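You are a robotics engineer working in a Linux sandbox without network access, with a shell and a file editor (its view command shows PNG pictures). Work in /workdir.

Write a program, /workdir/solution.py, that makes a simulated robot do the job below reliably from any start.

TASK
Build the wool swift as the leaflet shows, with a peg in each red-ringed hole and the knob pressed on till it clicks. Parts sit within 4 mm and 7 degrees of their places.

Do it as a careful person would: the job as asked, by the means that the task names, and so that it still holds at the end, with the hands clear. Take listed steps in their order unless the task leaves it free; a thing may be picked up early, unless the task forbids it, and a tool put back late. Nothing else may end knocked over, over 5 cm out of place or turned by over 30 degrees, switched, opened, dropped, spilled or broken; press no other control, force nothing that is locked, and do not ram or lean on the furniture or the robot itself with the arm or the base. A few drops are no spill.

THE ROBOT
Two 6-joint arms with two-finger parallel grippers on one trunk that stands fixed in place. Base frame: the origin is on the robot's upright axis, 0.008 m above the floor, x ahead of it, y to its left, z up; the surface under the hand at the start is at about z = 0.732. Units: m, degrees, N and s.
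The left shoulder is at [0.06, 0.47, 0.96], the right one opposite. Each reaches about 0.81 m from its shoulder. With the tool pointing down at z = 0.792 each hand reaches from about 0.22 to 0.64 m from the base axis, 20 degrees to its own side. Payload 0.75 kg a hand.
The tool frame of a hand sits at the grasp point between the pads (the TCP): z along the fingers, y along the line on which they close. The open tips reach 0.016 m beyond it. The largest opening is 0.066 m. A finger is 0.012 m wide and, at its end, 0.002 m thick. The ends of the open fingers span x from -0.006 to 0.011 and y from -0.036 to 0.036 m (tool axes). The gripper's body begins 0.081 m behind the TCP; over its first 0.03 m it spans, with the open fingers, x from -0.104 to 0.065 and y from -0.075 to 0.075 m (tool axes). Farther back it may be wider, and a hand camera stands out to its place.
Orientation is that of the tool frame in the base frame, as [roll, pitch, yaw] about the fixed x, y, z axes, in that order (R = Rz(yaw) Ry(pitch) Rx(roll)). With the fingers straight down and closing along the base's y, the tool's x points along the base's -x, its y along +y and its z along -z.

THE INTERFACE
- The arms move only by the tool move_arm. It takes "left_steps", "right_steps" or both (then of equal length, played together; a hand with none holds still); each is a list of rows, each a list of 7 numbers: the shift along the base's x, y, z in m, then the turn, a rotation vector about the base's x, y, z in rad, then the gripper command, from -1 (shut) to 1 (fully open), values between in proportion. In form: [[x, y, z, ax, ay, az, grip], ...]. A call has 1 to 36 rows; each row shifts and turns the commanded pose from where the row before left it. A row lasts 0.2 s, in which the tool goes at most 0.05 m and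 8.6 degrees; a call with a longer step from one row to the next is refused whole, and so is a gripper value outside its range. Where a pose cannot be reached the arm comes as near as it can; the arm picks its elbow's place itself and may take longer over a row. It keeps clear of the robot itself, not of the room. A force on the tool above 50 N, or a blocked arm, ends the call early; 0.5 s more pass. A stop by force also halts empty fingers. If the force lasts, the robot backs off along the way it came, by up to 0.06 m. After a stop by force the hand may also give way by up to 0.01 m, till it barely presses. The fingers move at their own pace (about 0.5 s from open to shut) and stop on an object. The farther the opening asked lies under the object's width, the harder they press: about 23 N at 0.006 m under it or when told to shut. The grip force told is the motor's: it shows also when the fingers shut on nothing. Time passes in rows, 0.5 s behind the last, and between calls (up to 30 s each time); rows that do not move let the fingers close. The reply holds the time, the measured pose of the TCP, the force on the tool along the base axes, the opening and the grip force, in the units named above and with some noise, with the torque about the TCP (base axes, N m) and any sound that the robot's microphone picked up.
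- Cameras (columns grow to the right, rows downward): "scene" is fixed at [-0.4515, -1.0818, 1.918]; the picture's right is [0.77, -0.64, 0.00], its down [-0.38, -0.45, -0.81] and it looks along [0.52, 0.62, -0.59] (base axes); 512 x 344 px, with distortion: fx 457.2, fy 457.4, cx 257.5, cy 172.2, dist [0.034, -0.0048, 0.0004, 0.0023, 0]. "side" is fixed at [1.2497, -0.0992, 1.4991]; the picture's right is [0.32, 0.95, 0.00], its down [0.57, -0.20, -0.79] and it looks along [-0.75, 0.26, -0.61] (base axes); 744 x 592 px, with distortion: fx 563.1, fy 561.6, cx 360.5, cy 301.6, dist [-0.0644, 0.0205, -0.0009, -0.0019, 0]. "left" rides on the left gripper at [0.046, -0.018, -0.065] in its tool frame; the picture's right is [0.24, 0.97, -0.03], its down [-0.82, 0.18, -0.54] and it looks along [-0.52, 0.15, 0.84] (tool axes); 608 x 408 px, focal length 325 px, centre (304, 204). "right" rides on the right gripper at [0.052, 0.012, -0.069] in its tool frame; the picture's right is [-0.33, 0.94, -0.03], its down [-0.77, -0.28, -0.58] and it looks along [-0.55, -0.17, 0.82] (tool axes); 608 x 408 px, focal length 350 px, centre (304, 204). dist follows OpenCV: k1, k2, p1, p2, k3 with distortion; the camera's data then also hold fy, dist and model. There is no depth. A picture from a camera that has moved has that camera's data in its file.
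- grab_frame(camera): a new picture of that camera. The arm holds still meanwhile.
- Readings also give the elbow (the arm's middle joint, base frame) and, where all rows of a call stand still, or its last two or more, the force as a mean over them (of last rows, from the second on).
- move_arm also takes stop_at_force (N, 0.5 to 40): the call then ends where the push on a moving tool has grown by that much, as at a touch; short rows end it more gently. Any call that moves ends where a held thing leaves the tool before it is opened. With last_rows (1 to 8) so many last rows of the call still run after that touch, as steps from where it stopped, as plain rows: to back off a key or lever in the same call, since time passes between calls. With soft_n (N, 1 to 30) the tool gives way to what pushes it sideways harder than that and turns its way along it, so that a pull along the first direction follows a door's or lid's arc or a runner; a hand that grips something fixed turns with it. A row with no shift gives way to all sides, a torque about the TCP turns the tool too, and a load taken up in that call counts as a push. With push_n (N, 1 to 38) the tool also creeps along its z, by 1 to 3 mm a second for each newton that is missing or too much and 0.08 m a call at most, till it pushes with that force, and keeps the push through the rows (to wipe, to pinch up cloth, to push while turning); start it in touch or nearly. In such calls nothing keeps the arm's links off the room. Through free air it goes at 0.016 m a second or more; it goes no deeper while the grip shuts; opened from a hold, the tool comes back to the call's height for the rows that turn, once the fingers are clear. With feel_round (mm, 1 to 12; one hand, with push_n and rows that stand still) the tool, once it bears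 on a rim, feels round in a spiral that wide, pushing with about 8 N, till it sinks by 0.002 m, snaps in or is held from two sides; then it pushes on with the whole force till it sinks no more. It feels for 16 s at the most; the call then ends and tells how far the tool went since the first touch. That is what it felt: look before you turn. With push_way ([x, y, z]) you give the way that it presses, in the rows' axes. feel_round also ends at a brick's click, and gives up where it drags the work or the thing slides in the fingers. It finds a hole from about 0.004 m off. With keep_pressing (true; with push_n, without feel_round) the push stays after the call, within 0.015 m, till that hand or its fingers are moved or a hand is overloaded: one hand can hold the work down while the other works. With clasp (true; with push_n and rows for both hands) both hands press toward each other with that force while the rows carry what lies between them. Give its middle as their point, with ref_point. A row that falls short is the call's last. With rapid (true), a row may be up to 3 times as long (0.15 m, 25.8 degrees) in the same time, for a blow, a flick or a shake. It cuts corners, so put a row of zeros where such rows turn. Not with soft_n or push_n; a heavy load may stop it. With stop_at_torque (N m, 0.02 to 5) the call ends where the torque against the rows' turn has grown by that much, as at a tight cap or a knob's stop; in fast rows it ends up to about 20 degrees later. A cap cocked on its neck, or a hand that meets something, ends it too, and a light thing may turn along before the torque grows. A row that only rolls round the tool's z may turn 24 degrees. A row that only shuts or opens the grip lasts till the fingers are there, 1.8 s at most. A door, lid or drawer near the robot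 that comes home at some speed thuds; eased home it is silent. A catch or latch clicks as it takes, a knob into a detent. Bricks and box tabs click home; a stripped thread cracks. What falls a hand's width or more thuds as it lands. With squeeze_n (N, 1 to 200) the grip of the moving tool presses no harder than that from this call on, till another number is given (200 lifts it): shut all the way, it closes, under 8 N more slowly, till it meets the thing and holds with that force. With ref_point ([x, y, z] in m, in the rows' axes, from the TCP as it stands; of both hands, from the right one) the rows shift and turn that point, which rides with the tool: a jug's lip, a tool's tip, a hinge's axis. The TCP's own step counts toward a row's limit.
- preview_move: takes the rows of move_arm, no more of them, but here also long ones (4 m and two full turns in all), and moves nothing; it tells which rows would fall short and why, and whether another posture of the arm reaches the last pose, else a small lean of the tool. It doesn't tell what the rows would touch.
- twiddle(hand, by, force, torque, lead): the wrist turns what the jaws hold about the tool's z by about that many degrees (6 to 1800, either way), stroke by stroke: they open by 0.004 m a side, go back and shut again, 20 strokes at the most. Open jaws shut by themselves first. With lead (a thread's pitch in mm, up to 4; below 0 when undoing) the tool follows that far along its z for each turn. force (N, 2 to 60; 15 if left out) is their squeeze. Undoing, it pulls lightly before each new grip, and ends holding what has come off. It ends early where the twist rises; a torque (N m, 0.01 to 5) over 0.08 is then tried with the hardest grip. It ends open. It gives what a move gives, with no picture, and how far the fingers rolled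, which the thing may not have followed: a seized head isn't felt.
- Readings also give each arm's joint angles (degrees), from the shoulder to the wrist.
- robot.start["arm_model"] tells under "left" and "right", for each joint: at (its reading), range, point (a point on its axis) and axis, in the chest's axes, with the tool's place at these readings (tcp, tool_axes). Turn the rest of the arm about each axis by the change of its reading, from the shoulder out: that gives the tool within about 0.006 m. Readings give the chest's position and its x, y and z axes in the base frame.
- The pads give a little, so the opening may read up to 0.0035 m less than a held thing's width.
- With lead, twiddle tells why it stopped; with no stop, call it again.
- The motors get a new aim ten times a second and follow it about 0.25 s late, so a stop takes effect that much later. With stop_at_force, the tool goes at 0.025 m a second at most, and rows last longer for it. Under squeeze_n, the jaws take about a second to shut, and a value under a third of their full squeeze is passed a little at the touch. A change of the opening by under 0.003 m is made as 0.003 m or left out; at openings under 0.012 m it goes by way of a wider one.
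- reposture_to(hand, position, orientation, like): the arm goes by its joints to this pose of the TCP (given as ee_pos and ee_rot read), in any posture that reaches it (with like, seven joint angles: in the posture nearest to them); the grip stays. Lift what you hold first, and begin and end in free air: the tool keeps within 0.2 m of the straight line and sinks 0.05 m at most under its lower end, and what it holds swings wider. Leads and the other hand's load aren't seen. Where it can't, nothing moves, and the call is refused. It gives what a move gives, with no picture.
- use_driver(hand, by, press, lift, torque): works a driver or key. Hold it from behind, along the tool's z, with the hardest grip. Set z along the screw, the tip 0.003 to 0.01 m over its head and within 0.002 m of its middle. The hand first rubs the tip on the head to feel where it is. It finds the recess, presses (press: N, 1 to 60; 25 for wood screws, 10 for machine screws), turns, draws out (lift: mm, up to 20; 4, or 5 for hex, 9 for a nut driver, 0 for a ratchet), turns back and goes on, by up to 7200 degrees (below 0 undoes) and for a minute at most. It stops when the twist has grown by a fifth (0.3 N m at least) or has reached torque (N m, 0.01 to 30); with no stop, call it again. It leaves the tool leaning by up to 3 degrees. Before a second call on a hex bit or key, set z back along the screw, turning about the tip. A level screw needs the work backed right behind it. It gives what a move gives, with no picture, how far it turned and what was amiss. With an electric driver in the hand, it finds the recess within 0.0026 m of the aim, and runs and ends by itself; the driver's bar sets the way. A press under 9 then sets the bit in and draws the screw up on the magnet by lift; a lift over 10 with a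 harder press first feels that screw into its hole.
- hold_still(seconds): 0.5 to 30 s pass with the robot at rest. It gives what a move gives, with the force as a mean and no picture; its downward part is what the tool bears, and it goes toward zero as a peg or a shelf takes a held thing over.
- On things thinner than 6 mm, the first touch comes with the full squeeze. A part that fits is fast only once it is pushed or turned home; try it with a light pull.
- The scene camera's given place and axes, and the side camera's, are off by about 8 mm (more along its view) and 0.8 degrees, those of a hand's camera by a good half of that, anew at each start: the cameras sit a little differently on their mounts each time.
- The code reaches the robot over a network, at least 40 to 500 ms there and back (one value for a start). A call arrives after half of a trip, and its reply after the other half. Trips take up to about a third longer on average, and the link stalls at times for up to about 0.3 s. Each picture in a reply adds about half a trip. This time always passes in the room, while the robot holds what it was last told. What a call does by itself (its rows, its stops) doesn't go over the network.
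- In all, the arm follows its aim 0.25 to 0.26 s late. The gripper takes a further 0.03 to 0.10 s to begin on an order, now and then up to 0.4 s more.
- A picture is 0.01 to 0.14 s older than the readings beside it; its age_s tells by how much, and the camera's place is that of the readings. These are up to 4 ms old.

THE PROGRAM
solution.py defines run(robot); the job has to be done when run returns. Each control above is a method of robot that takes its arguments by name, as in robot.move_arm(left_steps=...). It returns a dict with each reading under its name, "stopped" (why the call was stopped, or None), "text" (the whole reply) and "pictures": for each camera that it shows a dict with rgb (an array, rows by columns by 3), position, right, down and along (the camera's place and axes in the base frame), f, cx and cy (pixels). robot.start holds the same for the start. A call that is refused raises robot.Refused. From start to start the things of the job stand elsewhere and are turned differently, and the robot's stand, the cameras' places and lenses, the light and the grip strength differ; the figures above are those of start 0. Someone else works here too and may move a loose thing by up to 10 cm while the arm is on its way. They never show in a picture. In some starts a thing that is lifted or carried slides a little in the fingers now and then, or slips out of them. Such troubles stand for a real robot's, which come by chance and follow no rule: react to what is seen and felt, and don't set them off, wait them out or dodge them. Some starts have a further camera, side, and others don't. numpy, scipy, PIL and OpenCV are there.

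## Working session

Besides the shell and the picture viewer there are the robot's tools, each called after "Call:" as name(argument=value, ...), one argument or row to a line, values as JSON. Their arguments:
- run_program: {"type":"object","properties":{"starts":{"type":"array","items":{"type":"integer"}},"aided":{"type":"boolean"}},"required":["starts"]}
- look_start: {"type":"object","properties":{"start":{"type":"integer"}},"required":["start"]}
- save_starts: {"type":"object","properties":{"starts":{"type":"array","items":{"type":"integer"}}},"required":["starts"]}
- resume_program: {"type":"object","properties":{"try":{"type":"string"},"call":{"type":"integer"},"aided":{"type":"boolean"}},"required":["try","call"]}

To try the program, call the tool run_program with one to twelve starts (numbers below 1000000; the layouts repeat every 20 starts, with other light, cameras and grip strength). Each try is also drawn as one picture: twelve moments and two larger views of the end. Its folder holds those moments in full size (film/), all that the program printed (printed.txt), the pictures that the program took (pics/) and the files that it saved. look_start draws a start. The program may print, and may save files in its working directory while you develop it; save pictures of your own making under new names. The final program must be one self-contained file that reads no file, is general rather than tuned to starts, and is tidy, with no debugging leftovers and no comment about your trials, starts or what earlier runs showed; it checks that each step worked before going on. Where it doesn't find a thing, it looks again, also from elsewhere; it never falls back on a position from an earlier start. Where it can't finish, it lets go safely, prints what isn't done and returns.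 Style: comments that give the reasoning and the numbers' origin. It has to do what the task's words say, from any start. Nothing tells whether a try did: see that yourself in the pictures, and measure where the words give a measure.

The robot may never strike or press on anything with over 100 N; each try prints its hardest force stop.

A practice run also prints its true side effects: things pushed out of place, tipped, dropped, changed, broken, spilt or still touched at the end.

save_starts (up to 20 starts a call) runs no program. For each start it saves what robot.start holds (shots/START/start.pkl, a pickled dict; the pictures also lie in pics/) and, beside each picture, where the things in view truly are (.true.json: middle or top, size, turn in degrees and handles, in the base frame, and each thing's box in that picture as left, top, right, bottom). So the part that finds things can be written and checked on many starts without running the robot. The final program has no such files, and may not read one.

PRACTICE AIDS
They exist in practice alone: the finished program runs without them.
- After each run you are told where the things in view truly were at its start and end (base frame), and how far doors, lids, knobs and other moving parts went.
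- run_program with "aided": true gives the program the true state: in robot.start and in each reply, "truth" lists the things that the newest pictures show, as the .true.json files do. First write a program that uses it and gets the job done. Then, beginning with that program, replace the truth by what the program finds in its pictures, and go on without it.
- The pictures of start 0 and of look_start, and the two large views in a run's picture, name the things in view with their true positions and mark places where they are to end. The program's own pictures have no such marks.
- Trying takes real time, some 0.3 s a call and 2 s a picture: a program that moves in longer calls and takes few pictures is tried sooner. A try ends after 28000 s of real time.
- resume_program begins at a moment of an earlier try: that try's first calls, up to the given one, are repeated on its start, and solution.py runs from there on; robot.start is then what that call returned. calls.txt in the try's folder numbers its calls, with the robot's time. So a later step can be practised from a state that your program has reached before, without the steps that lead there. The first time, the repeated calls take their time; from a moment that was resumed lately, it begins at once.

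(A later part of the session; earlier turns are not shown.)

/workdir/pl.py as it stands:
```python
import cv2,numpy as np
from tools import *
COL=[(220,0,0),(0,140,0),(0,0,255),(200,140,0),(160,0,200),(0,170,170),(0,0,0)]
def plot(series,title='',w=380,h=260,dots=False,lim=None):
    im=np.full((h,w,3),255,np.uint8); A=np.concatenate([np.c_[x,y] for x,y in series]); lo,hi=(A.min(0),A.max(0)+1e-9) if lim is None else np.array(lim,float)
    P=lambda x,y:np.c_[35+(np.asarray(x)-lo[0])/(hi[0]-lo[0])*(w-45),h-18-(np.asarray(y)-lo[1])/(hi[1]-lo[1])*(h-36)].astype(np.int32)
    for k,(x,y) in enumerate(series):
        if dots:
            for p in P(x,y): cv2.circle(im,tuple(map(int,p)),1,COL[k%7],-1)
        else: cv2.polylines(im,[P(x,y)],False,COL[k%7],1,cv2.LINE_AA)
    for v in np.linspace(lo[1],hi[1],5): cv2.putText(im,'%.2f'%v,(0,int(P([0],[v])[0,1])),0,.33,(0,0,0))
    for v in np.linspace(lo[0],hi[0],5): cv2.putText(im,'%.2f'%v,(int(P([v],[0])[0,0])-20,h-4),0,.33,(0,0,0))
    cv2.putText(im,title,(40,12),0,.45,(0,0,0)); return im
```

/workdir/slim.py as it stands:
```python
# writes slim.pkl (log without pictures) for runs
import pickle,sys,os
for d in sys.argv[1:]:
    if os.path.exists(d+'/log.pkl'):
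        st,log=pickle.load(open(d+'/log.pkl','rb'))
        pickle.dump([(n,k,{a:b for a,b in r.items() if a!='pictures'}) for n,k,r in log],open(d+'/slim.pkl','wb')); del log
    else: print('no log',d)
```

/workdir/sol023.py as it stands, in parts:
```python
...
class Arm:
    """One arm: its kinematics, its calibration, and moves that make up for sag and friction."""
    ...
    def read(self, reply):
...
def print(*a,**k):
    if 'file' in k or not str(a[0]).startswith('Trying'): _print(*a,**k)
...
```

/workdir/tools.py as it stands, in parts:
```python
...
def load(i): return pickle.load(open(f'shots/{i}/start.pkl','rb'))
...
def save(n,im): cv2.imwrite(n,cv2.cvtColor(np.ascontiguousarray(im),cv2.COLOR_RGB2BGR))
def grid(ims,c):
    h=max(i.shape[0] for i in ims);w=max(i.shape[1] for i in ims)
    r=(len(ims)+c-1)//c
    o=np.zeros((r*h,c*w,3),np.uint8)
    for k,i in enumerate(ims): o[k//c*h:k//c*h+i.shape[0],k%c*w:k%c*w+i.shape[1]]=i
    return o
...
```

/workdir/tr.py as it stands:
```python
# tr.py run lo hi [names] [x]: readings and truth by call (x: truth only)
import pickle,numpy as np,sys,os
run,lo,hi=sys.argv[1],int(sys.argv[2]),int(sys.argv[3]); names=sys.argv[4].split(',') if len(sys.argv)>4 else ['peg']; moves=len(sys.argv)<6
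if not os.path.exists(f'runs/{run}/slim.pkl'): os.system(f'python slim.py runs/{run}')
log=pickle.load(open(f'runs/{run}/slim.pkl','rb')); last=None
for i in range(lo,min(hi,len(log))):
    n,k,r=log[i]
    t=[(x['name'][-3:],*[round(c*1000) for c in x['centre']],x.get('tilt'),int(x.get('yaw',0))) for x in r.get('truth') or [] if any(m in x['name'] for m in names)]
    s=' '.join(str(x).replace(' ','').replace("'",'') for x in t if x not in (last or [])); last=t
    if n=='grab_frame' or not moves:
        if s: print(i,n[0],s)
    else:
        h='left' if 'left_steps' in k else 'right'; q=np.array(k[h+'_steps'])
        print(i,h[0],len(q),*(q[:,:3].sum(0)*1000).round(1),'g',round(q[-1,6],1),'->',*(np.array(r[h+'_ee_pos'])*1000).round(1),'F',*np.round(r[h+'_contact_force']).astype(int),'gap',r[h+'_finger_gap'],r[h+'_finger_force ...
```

```bash
cd /workdir && export OMP_NUM_THREADS=1 && for a in "102 699 714" "110 672 684"; do set -- $a; echo == $1; python tr.py 023_start$1 $2 $3 peg,arm | cut -c1-250; awk -v lo=$2 -v hi=$3 '{n=substr($1,2)+0} n>=lo-6 && n<=hi && / ease /' runs/023_start$1/trace.txt | cut -c1-130; done
```

```text
== 102
699 r 1 0.5 -0.0 -0.4 g -1.0 -> 265.3 52.9 872.3 F 2 8 2 gap 0.0118 5.9  (arm,368,82,805,0,-70) (arm,368,82,805,0,-161) (peg,405,-20,854,0,-139) (peg,265,47,868,2,-105) (peg,330,184,854,0,-76) (peg,470,118,853,0,92)
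700 r 1 0.7 -0.1 -0.5 g -1.0 -> 265.1 53.3 872.5 F 3 5 2 gap 0.0118 6.3  (peg,265,48,868,1,-105)
701 r 1 0.6 -0.3 -0.7 g -1.0 -> 265.1 53.5 872.5 F 1 6 2 gap 0.0118 5.8  
702 r 1 0.1 -0.1 -0.7 g -1.0 -> 265.4 53.6 872.0 F 2 8 2 gap 0.0118 5.7  (peg,266,48,868,1,-105)
703 r 1 0.1 -0.1 -0.5 g -1.0 -> 265.9 53.5 871.9 F 2 6 2 gap 0.0118 5.6  
704 r 1 -0.1 -0.2 -0.8 g -1.0 -> 265.8 53.3 869.4 F 2 9 2 gap 0.0118 6.6  (arm,367,82,805,0,-70) (peg,266,48,865,1,-105) (peg,470,118,854,0,92)
705 g (arm,367,82,805,0,-161) (peg,470,118,855,0,92)
706 g (arm,368,82,805,0,-161)
707 r 1 -0.1 -0.2 0.4 g -1.0 -> 265.7 53.2 869.1 F 2 9 2 gap 0.0118 5.2  (peg,470,118,854,0,92)
710 r 1 -0.0 -0.1 0.6 g -1.0 -> 265.8 52.7 869.0 F 0 3 -1 gap 0.012 3.2  (arm,368,81,805,0,-70) (arm,368,81,805,0,-161) (peg,311,-8,797,121,-69) (peg,266,47,865,1,-105) (peg,345,28,812,119,-10) (peg,443,80,826,148,-102)
711 g (peg,310,-39,765,89,28) (peg,379,13,779,107,-149) (peg,452,59,804,118,0)
712 g (arm,368,82,805,0,-161) (peg,303,-45,765,89,-142) (peg,380,13,779,107,-148) (peg,506,-9,765,89,-22)
713 r 1 -0.1 -0.0 -0.5 g -1.0 -> 265.8 52.7 869.0 F 1 2 -1 gap 0.0122 3.0  (peg,302,-45,765,89,-142) (peg,608,-36,756,89,-13)
[693] ease to go 17.403 sunk 0.0 off [-0.115  0.616] wanted 12.861 tilt 1.692 askew 0.44
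[696] ease to go 13.909 sunk 0.0 off [ 1.042 -0.895] wanted 12.261 tilt 1.588 askew 0.475
[699] ease to go 13.08 sunk 0.0 off [-0.142 -0.825] wanted 11.661 tilt 1.561 askew 0.459
[707] ease to go 10.862 sunk 0.775 off [0.372 0.53 ] wanted 8.061 tilt 0.776 askew 0.083
[710] ease to go 10.735 sunk 0.81 off [0.236 0.451] wanted 8.661 tilt 0.815 askew 0.08
[713] ease to go 10.145 sunk 0.433 off [ 0.037 -0.01 ] wanted 9.261 tilt 1.318 askew 0.042
== 110
672 g (arm,398,64,794,0,110) (arm,398,64,794,0,18) (peg,433,-35,842,0,-64) (peg,297,33,854,1,88) (peg,363,162,842,0,-145) (peg,498,95,842,0,12)
674 r 1 0.4 -0.5 -1.2 g -1.0 -> 299.4 25.7 856.4 F 3 10 1 gap 0.0113 6.4  (peg,297,32,852,1,87)
677 r 1 0.3 -0.1 -0.5 g -1.0 -> 299.4 25.3 855.1 F 3 9 1 gap 0.0113 5.9  (arm,398,64,794,0,109) (arm,398,64,794,1,18) (peg,432,-35,842,0,-64) (peg,297,32,851,1,87) (peg,497,95,844,1,12)
680 r 1 0.0 -0.2 0.4 g -1.0 -> 300.3 24.7 855.1 F 2 6 0 gap 0.0115 6.4  (arm,393,65,796,6,112) (arm,393,65,796,6,21) (peg,431,-37,853,7,-31) (peg,298,31,851,4,88) (peg,343,163,840,13,117) (peg,486,103,855,6,-1)
681 g (arm,397,65,795,2,121) (arm,397,65,794,2,30) (peg,496,-99,769,102,54) (peg,298,32,852,3,87) (peg,345,156,847,4,131) (peg,495,120,843,9,-15)
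682 g (arm,395,65,795,5,124) (arm,395,65,797,4,36) (peg,498,-101,766,103,147) (peg,330,157,835,11,108) (peg,476,132,846,7,-8)
683 r 4 -1.1 1.1 27.1 g -1.0 -> 300.7 25.7 871.1 F 6 15 -2 gap 0.0115 2.6  (arm,396,61,795,2,134) (arm,396,61,794,2,44) (peg,497,-101,766,103,155) (peg,299,33,868,0,86) (peg,367,164,846,60,-83) (peg,638,160,747,89,-172)
[667] ease to go 14.212 sunk 0.0 off [ 0.319 -0.21 ] wanted 13.038 tilt 1.576 askew 0.288
[674] ease to go 12.081 sunk 0.0 off [-0.35   0.309] wanted 10.038 tilt 1.079 askew 0.377
[677] ease to go 10.603 sunk 0.128 off [-1.068 -0.089] wanted 9.438 tilt 0.979 askew 0.307
[680] ease to go 10.583 sunk 1.297 off [-0.753 -0.036] wanted 8.838 tilt 0.816 askew 0.851
```

```bash
cd /workdir && export OMP_NUM_THREADS=1
cat jp.py exp11.py exp10.py | cut -c1-220; ls exp*.py; python - <<'E'
import pickle,numpy as np,sol as S,glob
from tools import load
class F:
    start=load(0)
A={n:S.Arm(F,n) for n in('left','right')}
J={}
for d in sorted(glob.glob('runs/023*'))[:6]:
    log=pickle.load(open(d+'/slim.pkl','rb')); L=[]
    for n,k,r in log:
        if n=='move_arm' and 'right_steps' in k: A['right'].read(r); L.append(A['right'].joints/S.DEG)
    J[d]=np.array(L)
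P=1/np.arange(0.6,12,0.002)
for d,q in J.items():
    out=[]
    for j in range(6):
        v=np.unique(q[:,j].round(1),return_index=True)[1]; v=q[v,j]
        pw=abs(np.exp(2j*np.pi*v[:,None]/P).mean(0)); out.append('%.3f:%.2f'%(P[pw.argmax()],pw.max()))
    print(d[-3:],len(q),*out)
E
```

```text
# jp.py run hand lo hi [state file]: reckoned command minus reading by joint
import sol as S, numpy as np, pickle, sys, os
from pl import *
run,h,lo,hi=sys.argv[1],sys.argv[2],int(sys.argv[3]),int(sys.argv[4])
st,log=pickle.load(open(f'runs/{run}/log.pkl','rb'))
class R: start=st
B=S.restore(R); a=B.arms[h=='right']; C=a.command.copy(); Q=[]
for i,(n,k,r) in enumerate(log):
    if h+'_steps' in k:
        for row in k[h+'_steps']: C=S.pose(C[:3,3]+row[:3],S.rot(row[3:6])@C[:3,:3])
        a.read(r)
        if lo<=i<hi: Q.append(np.r_[i,a.solve(C)/S.DEG,a.joints/S.DEG,(a.tool@a.hold)[2,3]*1e3])
Q=np.array(Q); n=Q[:,0]
ims=[plot([(n,Q[:,1+j]),(n,Q[:,7+j])],f'joint {j} red cmd, green read',w=760,h=270) for j in range(5)]+[plot([(n,Q[:,-1])],'tip z',w=760,h=270)]
save('v/a.png',grid(ims,2))
def run(robot):
    l,a=Arm(robot,'left'),Arm(robot,'right'); l.other,a.other=a,l
    l.follow(l.swing(l.aim,l.solve(survey_pose(l,*REST))))
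    q=np.array([46,36,62,8,46,-23.])*DEG
    a.follow(a.swing(a.aim,q)); a.heading[:]=0; a.play(a.row_to(q)); a.lead=lambda j:np.zeros(6); c=a.solve(a.command); out={}
    sh=np.eye(6)[1]*DEG
    def go(*cs): a.play([r for x in cs for r in a.row_to(x)])
    def rep(x,n):
        T=a.forward(x); a.read(robot.reposture_to(hand='right',position=list(map(float,T[:3,3])),orientation=list(map(float,Rotation.from_matrix(T[:3,:3]).as_euler('xyz',degrees=True)))))
    modes=dict(plain=lambda x,n:go(x),alt=lambda x,n:go(x+.3*sh*(-1)**n),detour=lambda x,n:go(x-.5*sh,x),rep=rep)
    for name,f in modes.items():
        for j,s in((4,.1),(2,.08)):
            out[name,j]=L=[]
            for n,k in enumerate([*range(20),*range(20,-1,-1)]):
                x=c+k*s*DEG*np.eye(6)[j]; f(x,n); L.append(np.r_[x,a.joints]/DEG)
    _pickle.dump(out,open('out.pkl','wb'))
def run(robot):
    l,a=Arm(robot,'left'),Arm(robot,'right'); l.other,a.other=a,l
    l.follow(l.swing(l.aim,l.solve(survey_pose(l,*REST))))
    q=np.array([46,36,62,8,46,-23.])*DEG
    a.follow(a.swing(a.aim,q)); out={}
    def rec(r): return np.r_[np.array(r['right_joint angles'])[JOINTS],np.array(r['right_ee_pos'])*1e3,r['right_contact_force'],r['right_torque'],r['right_ee_rot'],r['t']]
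    def row(dz=0,rz=0,g=1,dx=0): return [dx,0,dz,0,0,rz,g]
    def test(name,f,n=20):
        out[name]=[]
        try:
            for k in range(n): out[name].append(rec(f((-1)**k)))
        except Exception as e: trace(name,str(e)[:200])
    mv=lambda rows,**k: robot.move_arm(right_steps=rows,**k)
    test('zero',lambda s:mv([row()]),8)
    test('1e-6',lambda s:mv([row(s*1e-6)]))
    test('3e-5',lambda s:mv([row(s*3e-5)]))
    test('1e-4',lambda s:mv([row(s*1e-4)]))
    test('3e-4',lambda s:mv([row(s*3e-4)]))
    test('1e-3',lambda s:mv([row(s*1e-3)]))
    test('rot',lambda s:mv([row(rz=s*1e-3)]))
    test('grip',lambda s:mv([row(g=.9-.1*s)]))
    test('5x1e-4',lambda s:mv([row(s*1e-4)]*5))
    test('3e-4+0',lambda s:mv([row(s*3e-4)]+[row()]*3))
    test('stop',lambda s:mv([row(s*3e-4)],stop_at_force=40))
    test('rapid',lambda s:mv([row(s*3e-4)],rapid=True))
    test('soft',lambda s:mv([row(s*3e-4)],soft_n=30))
    test('other',lambda s:robot.move_arm(left_steps=[row(s*1e-2)]),10)
    test('ref',lambda s:mv([row(s*3e-4)],ref_point=[0,0,-.05]))
    r=mv([row()]); p,o=r['right_ee_pos'],r['right_ee_rot']
    test('reposture',lambda s:robot.reposture_to(hand='right',position=[p[0],p[1],p[2]+.01+s*1.5e-4],orientation=list(o)))
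    test('hold',lambda s:robot.hold_still(seconds=1),6)
    _pickle.dump(out,open('out.pkl','wb'))
exp1.py
exp10.py
exp11.py
exp12.py
exp2.py
exp3.py
exp4.py
exp5.py
exp6.py
exp7.py
exp8.py
exp9.py
100 444 0.087:0.23 0.208:0.16 0.104:0.22 0.121:0.20 0.098:0.17 0.087:0.19
101 340 0.103:0.27 0.122:0.23 0.085:0.18 0.118:0.20 0.183:0.20 0.160:0.20
102 362 0.116:0.22 0.110:0.22 0.160:0.18 0.108:0.24 0.108:0.19 0.151:0.20
104 423 0.138:0.25 0.128:0.19 0.095:0.20 0.114:0.25 0.144:0.17 0.085:0.19
106 420 0.218:0.23 0.152:0.21 0.105:0.19 0.085:0.25 0.100:0.17 1.319:0.22
110 453 0.130:0.27 0.097:0.18 0.089:0.16 0.375:0.18 0.151:0.23 0.107:0.18
```

```bash
cd /workdir && export OMP_NUM_THREADS=1 && cat pl.py | head -30; python - <<'E'
import pickle,numpy as np
from pl import *
o=pickle.load(open('runs/021_start47/out.pkl','rb'))
ims=[]
for key in [('plain',4),('plain',2),('alt',4),('alt',2)]:
    Q=np.array(o[key]); n=np.arange(len(Q)); j=key[1]
    ims.append(plot([(n,Q[:,j]-Q[0,j])]+[(n,Q[:,6+k]-Q[0,6+k]) for k in (2,4,1,3)],f'{key} red cmd; elbow,pitch,sh,roll',w=760,h=330))
save('v/a.png',grid(ims,2))
E
```

```text
import cv2,numpy as np
from tools import *
COL=[(220,0,0),(0,140,0),(0,0,255),(200,140,0),(160,0,200),(0,170,170),(0,0,0)]
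def plot(series,title='',w=380,h=260,dots=False,lim=None):
    im=np.full((h,w,3),255,np.uint8); A=np.concatenate([np.c_[x,y] for x,y in series]); lo,hi=(A.min(0),A.max(0)+1e-9) if lim is None else np.array(lim,float)
    P=lambda x,y:np.c_[35+(np.asarray(x)-lo[0])/(hi[0]-lo[0])*(w-45),h-18-(np.asarray(y)-lo[1])/(hi[1]-lo[1])*(h-36)].astype(np.int32)
    for k,(x,y) in enumerate(series):
        if dots:
            for p in P(x,y): cv2.circle(im,tuple(map(int,p)),1,COL[k%7],-1)
        else: cv2.polylines(im,[P(x,y)],False,COL[k%7],1,cv2.LINE_AA)
    for v in np.linspace(lo[1],hi[1],5): cv2.putText(im,'%.2f'%v,(0,int(P([0],[v])[0,1])),0,.33,(0,0,0))
    for v in np.linspace(lo[0],hi[0],5): cv2.putText(im,'%.2f'%v,(int(P([v],[0])[0,0])-20,h-4),0,.33,(0,0,0))
    cv2.putText(im,title,(40,12),0,.45,(0,0,0)); return im
```

View /workdir/v/a.png

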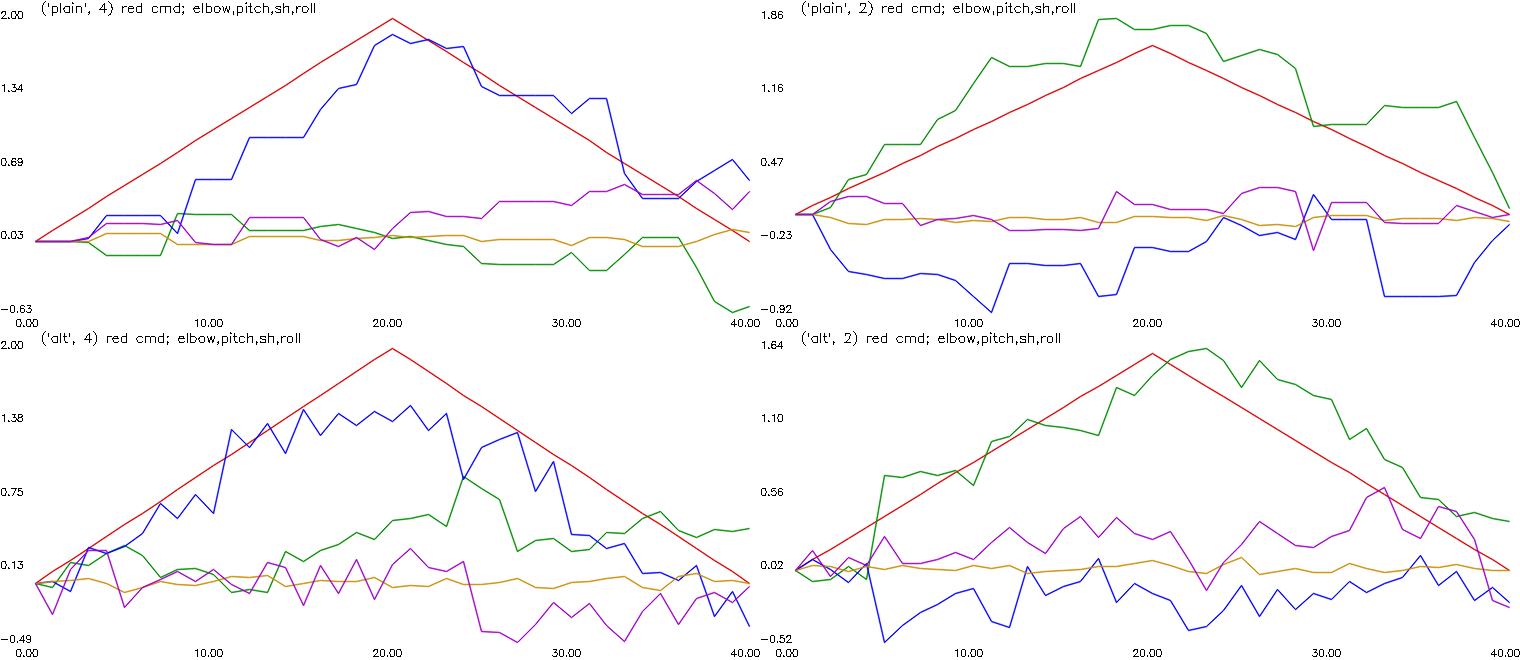

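```bash
cd /workdir
cat src/50_part.py; sed -n '/^# The kit/,$p' src/10_shape.py | head -90
```

```text
# ---------------------------------------------------------------- the kit

PAD = np.array([2.5, 0, 7]) * MM   # the middle of the fingers' pads in the tool frame
TURNS = np.array([pose(axes=rot_z(turn * DEG)) for turn in range(0, 360, 15)])


def grip_at(point, lean, bite=0.0):
    """The tool's pose in a part's frame: pads at a point or a bite short of it, leaning about the part's y."""
    return pose(point, rot_y(-lean) @ FINGERS_DOWN) @ pose(-PAD - bite * UP)


def resting(shape, axes, level):
    """The pose at which a shape, turned like this, rests on a level with its middle over the origin."""
    lowest = (shape.corners @ axes[2]).min()
    return pose([*-axes[:2] @ shape.middle, level - lowest], axes)


class Part:
    """A part of the kit. Its frame has z up as it sits in the swift, from the middle of its underside."""

    contrast = 1.0   # how plainly its edges show, against wood's

    def __init__(self, name, shape, width):
        self.name, self.shape = name, shape
        self.width = width                   # between the fingers
        self.girth, self.height = 2 * shape.high[1], shape.high[2]
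        self.pose = None
        self.doubt = None                    # tells how uncertain the last look left the place of a point of it
        self.holders = []                    # the poses at which the board has a holder for it
        self.riders = []                     # the parts that move with it once they are mounted
        self.mounted = False
        self.tries = 0                       # at mounting it
        self.takes = []                      # the tool poses that it has been reached for with

    @property
    def body(self):
        return self.shape, self.pose

    @property
    def middle(self):
        return apply(self.pose, self.shape.middle)

    def lookalikes(self):
        """The poses that only a close look tells from its supposed one."""
        return [self.pose]

    def withdrawn(self, tool, grip):
        """A tool pose moved back along the fingers till their tips are 24 mm clear of the part."""
        points = apply(inverse(grip), self.shape.skin)
        between = points[abs(points[:, 0] - PAD[0]) < 0.026]
        return tool @ pose((between[:, 2].min() - 0.04) * UP)


class Bar(Part):
    """A foot or an arm."""

    slant = 0.6   # the sine of how far from level the fingers may close on it

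    def __init__(self, name, size, notch_up, scale, holes=()):
        self.make_shape = functools.partial(bar_shape, size, notch_up, scale, holes)
        super().__init__(name, self.make_shape(), size[1] * scale * MM)

    def equivalents(self, frame):
        """The frames that put it at the very same place."""
        return frame @ TURNS[::len(TURNS) // 2]

    def attitudes(self):
        """How it may be laid down on the way to its seat."""
        return [np.eye(3)]

    def grips(self):
        """Costs and grips: as near the middle as the crossing bar lets the fingers be."""
        for beside, side, lean in itertools.product((16, 26, 45), (-1, 1), range(-40, 41, 10)):
            point = [side * (self.width / 2 + beside * MM), 0, self.height / 2 + 4 * MM]
            yield (beside / 30) ** 2 + (lean / 45) ** 2, grip_at(point, lean * DEG)

    def candidates(self, search, level, count, askew):
        """Likely poses on a level: flat, or askew, as when one side rests on the board's edge."""
        turns = np.arange(0, np.pi, 4.5 * MM / self.shape.high[0])
        return [frame for roll in ((-26, -13, 13, 26) if askew else (0,))
                for frame in search.lying(self.shape, resting(self.shape, rot_x(roll * DEG), level), turns, count)]

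    def may_look(self, colour):
        """Wood is warm in colour or burnt out to white, never green."""
        red, green, blue = colour
        return red > 0.97 * green and red > blue


class Round(Part):
    """A part from the lathe, with the heights in mm at which it may be gripped, the best first."""

    slant = 0.2
    profile, grip_heights, bores = [], [], ()

    def __init__(self, name, scale):
        self.radii, self.heights = np.transpose(self.profile) * scale * MM
        shape = turned_shape(self.profile, scale, self.bores)
        super().__init__(name, shape, 2 * self.radius_at(self.grip_heights[0] * MM))

    def radius_at(self, height):
        return np.interp(height, self.heights, self.radii)

    def equivalents(self, frame):
        level = bearing(frame[2, :2])   # the turn that makes y level
        return frame @ pose(axes=rot_z(level)) @ TURNS

    def attitudes(self):
        return [np.eye(3), rot_y(np.pi / 2)]

    def grips(self):
        """Costs and grips. A little lean shows the part's tip to the camera; tight spots take the fingertips."""
        leans = range(-60, 61, 5) if tilt_of(self.pose) < 30 * DEG else range(-180, 180, 5)
        for (rank, height), bite, lean in itertools.product(enumerate(self.grip_heights), (0, 5.5, 8.5), leans):
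            cost = 0.2 * rank + 0.2 * bite + min(((lean - 15) / 45) ** 2, 3)
            yield cost, grip_at(height * MM * UP, lean * DEG, bite * MM)

    def candidates(self, search, level, count, askew):
        """Likely poses on a level: upright, by its top or its sides, or askew, which is on its side."""
        if askew:
            turns = np.arange(0, 2 * np.pi, 6 * MM / self.height)
            return search.lying(self.shape, resting(self.shape, rot_y(np.pi / 2), level), turns, count)
        ribs = [(self.radius_at(z), z) for z in self.height * np.array([0.38, 0.5, 0.62, 0.78, 0.92])]
        return (search.lying(self.shape, pose(level * UP), [0], count)
                + search.standing(pose(level * UP), ribs[:5 if self.height > 2 * self.width else 3], count))


class Spindle(Round):
    profile, grip_heights = SPINDLE, [44]
    contrast = 0.75   # it mirrors the felt

    def may_look(self, colour):
        return min(colour) > 0.6 * max(colour) and 45 < min(colour) < 215


class Bush(Round):
    profile, grip_heights, bores = BUSH, [13.5, 8], (CENTRE_HOLE, CENTRE_HOLE)

    def may_look(self, colour):
        return min(colour) > 0.6 * max(colour)


class Knob(Round):
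    profile, grip_heights, bores = KNOB, [14, 9], (KNOB_HOLE,)

    def may_look(self, colour):
        """Red, or pink where it shines."""
        red, green, blue = colour
        return red > 1.12 * green and abs(green - blue) < 0.5 * (red - green)

    def lookalikes(self):
        """From afar it is a red ball, whether it stands, lies on its side or rests on its dome."""
        return [pose(self.middle, rot_z(turn * DEG) @ rot_y(tilt * DEG)) @ pose(-self.shape.middle)
                for tilt, step in ((0, 360), (90, 20), (125, 30), (155, 60), (180, 360)) for turn in range(0, 360, step)]


class Peg(Round):
    profile, grip_heights = PEG, [50, 62, 74]

    def may_look(self, colour):
        red, green, blue = colour
        return red > 1.1 * blue and 0.58 * red < green < 1.03 * red


# The kit's sizes in mm, measured in the hand cameras' pictures. One scale for them all is found on the spot.
BOARD, BOARD_RIM = np.array([360.0, 880.0, 10.0]), 6
BLOCK_HOLE, RACK_HOLES = np.array([-76.5, -255, 0]), np.array([(x, y, 1) for x in (44, 124) for y in (-280, -350)])
FOOT, ARM = (220, 36, 24), (335, 30, 20)
PEG_HOLES = (-150, -113, -76, 76, 113, 150)
CENTRE_HOLE, PEG_HOLE, KNOB_HOLE, RING = 11.8, 10.2, 7.5, 21   # diameters as they show, within the holes' chamfers
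SPINDLE = [(4.4, 0), (5, 1), (5, 57.5), (3.25, 57.5), (3.25, 67.5), (2.4, 69)]
BUSH = [(18.2, 0), (19, 0.8), (19, 15.2), (18.2, 16)]
KNOB = [(12, 0), (15, 2.5), (15, 15.5), (12, 21.5), (7, 24), (2, 25.5)]
PEG = [(3.6, 0), (4.5, 1), (4.5, 13), (8, 13), (8, 18), (6.5, 25.5), (6.5, 91), (9.4, 97.7), (9.3, 102), (7.2, 106.5),
       (4.1, 109)]

# The robot's own shapes. A finger's inner face is y = 0 at its tip; it tapers as its own camera shows. The hand's
# body is as described, but split into rails, bracket, cameras and wrist as the fixed cameras show them.
FINGER = Shape([box((-2, 0, 16.4), (8.3, 2.5, 16.4)) + box((-37, 8, -81), (28, 44, -81))])
HAND = Shape([box((-42, -77, -150), (42, 77, -80)), box((-118, -27, -160), (-42, 27, -84)),
              box((42, -45, -110), (68, 45, -62)), box((-38, -38, -238), (38, 38, -150))], spacing=14)
FOREARM_SHAPE = Shape([box((-35, -40, -30), (35, 40, 300))], spacing=30)
PLATFORM = Shape([box((-180, -600, 773), (183, 600, 835))]
                 + [box((-10, y - 70, 835), (130, y + 70, 1000)) for y in (-470, 470)], spacing=200)


def skin_of(bodies):
    """Points all over some bodies; a body is a shape with its pose."""
    return np.concatenate([apply(frame, shape.skin) for shape, frame in bodies])


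def clearance(points, bodies, enough):
    """How near the nearest point comes to any of the bodies; no more than is enough."""
    columns = np.ascontiguousarray(points.T)
    low, high = columns.min(1) - enough, columns.max(1) + enough
    for shape, frame in bodies:
        middle, half = apply(frame, shape.middle), abs(frame[:3, :3]) @ (shape.high - shape.middle)
        if (middle + half > low).all() and (middle - half < high).all():
            enough = shape.distance((frame[:3, :3].T @ (columns - frame[:3, 3:])).T, enough)
    return enough


def hidden_by(bodies, points, eye, margin):
    hidden = np.zeros(len(points), bool)
    for shape, frame in bodies:
        back = inverse(frame)
        hidden |= shape.hides(apply(back, points), apply(back, eye), margin)
    return hidden
```

```bash
cd /workdir && sed -n '128,194p' src/10_shape.py; grep -n "^def \|^class \|    def " src/00_head.py src/10_shape.py src/30_view.py src/40_fit.py src/45_search.py | cut -d: -f3- | tr '\n' ';' | sed 's/  */ /g'
```

```text
        edges += straight_edge((lip, -side, mouth - 0.7 * facing), (lip, side, mouth - 0.7 * facing), facing * UP, wall)
        edges += straight_edge((x, -side, height / 2), (x, side, height / 2), facing * UP, wall)
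        for y in (-side, side):
            edges += straight_edge((x, y, height / 2), (x, y, mouth), (0, np.sign(y), 0), wall, 12)
    edges += rim_edge(height / 2 * UP, CENTRE_HOLE, facing) + rim_edge(web * UP, CENTRE_HOLE, -facing)
    for x in holes:
        edges += rim_edge(np.array([x, 0, height - 0.6]), PEG_HOLE, 1)
    for x in rings:
        edges += rim_edge(np.array([x, 0, height]), RING, 1)
    return Shape([box(*part) for part in (*halves, middle)], edges, scale)


def board_shape(scale):
    """The felt board (z = 0 on the felt, y along it) with the pegs' rack and the spindle's block, which are fixed."""
    corners = [np.r_[BOARD[:2] / 2 - inset, 0] for inset in (0, BOARD_RIM)]
    stands = [((26, -368, 0), (143, -264, 12.5)), ((-94, -275, 0), (-57, -238, 22))]
    edges = [edge for corner in corners for edge in box_edges(-corner - UP, corner, 20) if edge[0][2] == 0]
    edges += [edge for stand in stands for edge in box_edges(*stand)]
    return Shape([box(*stand) for stand in stands], edges, scale)


# The kit's sizes in mm, measured in the hand cameras' pictures. One scale for them all is found on the spot.
BOARD, BOARD_RIM = np.array([360.0, 880.0, 10.0]), 6
BLOCK_HOLE, RACK_HOLES = np.array([-76.5, -255, 0]), np.array([(x, y, 1) for x in (44, 124) for y in (-280, -350)])
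FOOT, ARM = (220, 36, 24), (335, 30, 20)
PEG_HOLES = (-150, -113, -76, 76, 113, 150)
CENTRE_HOLE, PEG_HOLE, KNOB_HOLE, RING = 11.8, 10.2, 7.5, 21   # diameters as they show, within the holes' chamfers
SPINDLE = [(4.4, 0), (5, 1), (5, 57.5), (3.25, 57.5), (3.25, 67.5), (2.4, 69)]
BUSH = [(18.2, 0), (19, 0.8), (19, 15.2), (18.2, 16)]
KNOB = [(12, 0), (15, 2.5), (15, 15.5), (12, 21.5), (7, 24), (2, 25.5)]
PEG = [(3.6, 0), (4.5, 1), (4.5, 13), (8, 13), (8, 18), (6.5, 25.5), (6.5, 91), (9.4, 97.7), (9.3, 102), (7.2, 106.5),
       (4.1, 109)]

# The robot's own shapes. A finger's inner face is y = 0 at its tip; it tapers as its own camera shows. The hand's
# body is as described, but split into rails, bracket, cameras and wrist as the fixed cameras show them.
FINGER = Shape([box((-2, 0, 16.4), (8.3, 2.5, 16.4)) + box((-37, 8, -81), (28, 44, -81))])
HAND = Shape([box((-42, -77, -150), (42, 77, -80)), box((-118, -27, -160), (-42, 27, -84)),
              box((42, -45, -110), (68, 45, -62)), box((-38, -38, -238), (38, 38, -150))], spacing=14)
FOREARM_SHAPE = Shape([box((-35, -40, -30), (35, 40, 300))], spacing=30)
PLATFORM = Shape([box((-180, -600, 773), (183, 600, 835))]
                 + [box((-10, y - 70, 835), (130, y + 70, 1000)) for y in (-470, 470)], spacing=200)


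def skin_of(bodies):
    """Points all over some bodies; a body is a shape with its pose."""
    return np.concatenate([apply(frame, shape.skin) for shape, frame in bodies])


def clearance(points, bodies, enough):
    """How near the nearest point comes to any of the bodies; no more than is enough."""
    columns = np.ascontiguousarray(points.T)
    low, high = columns.min(1) - enough, columns.max(1) + enough
    for shape, frame in bodies:
        middle, half = apply(frame, shape.middle), abs(frame[:3, :3]) @ (shape.high - shape.middle)
        if (middle + half > low).all() and (middle - half < high).all():
            enough = shape.distance((frame[:3, :3].T @ (columns - frame[:3, 3:])).T, enough)
    return enough


def hidden_by(bodies, points, eye, margin):
    hidden = np.zeros(len(points), bool)
    for shape, frame in bodies:
        back = inverse(frame)
        hidden |= shape.hides(apply(back, points), apply(back, eye), margin)
    return hidden


class Setback(Exception):;class Unreachable(Setback):;def rot(vector):;def rotvec(matrix):;def rot_x(angle):;def rot_y(angle):;def rot_z(angle):;def pose(position=(0, 0, 0), axes=None):;def inverse(frame):;def apply(frame, points):;def shifted(frame, shift):;def moved(frame, twist):;def twist_between(start, end):;def norm(vectors):;def unit(vectors):;def bearing(vector):;def wrap(angle, period=2 * np.pi):;def tilt_of(frame):;def blur(image, sigma):;def vertex_offset(before, peak, after):;class Shape:; def __init__(self, solids, edges=(), scale=1.0, spacing=6):; def outline(self, eye):; def hides(self, points, eye, margin):; def contains(self, points):; def distance(self, points, enough):;def surface_points(hull, spacing):;def box(low, high):;def straight_edge(start, end, one, other, piece=9):;def box_edges(low, high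, piece=9):;def spokes(count, phase=0.0):;def rim_edge(middle, diameter, facing):;def turned_shape(profile, scale, bores=()):; def at(flat, out):;def bar_shape(size, notch_up, scale, holes=(), rings=()):;def board_shape(scale):;def skin_of(bodies):;def clearance(points, bodies, enough):;def hidden_by(bodies, points, eye, margin):;def told_camera_pose(picture):;class View:; def __init__(self, arm):; def place(self):; def project(self, points):; def rays(self, pixels):; def on_level(self, pixels, height):; def from_above(self, image, grid):; def frames(self, pixels, margin=2):; def screens(self):; def unscreened(self):; def shows(self, points, others=()):; def tones(self):; def finger_tint(self):; def colours(self):; def felt(self):;def sample(image, pixels, method=cv2.INTER_LINEAR, border=cv2.BORDER_CONSTANT):;def level_grid(low, high, step, height):;class Fit:; def __init__(self, shape, guess, pivot, spread, views, others=()):; def pose_at(self, state):; def motion(self, points):; def doubt(self, point):; def measure(self):; def agreement(self, shifts, width):; def search(self):; def refine(self):;def best_of(fits):;class Search:; def __init__(self, views, corners):; def edges_by_view(self, height):; def mean_map(self, layers):; def level_edges(self, height):; def lying(self, shape, rest, turns, count):; def standing(self, rest, ribs, count):; def sides(radius, height):; def peaks(self, score, count):;
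```

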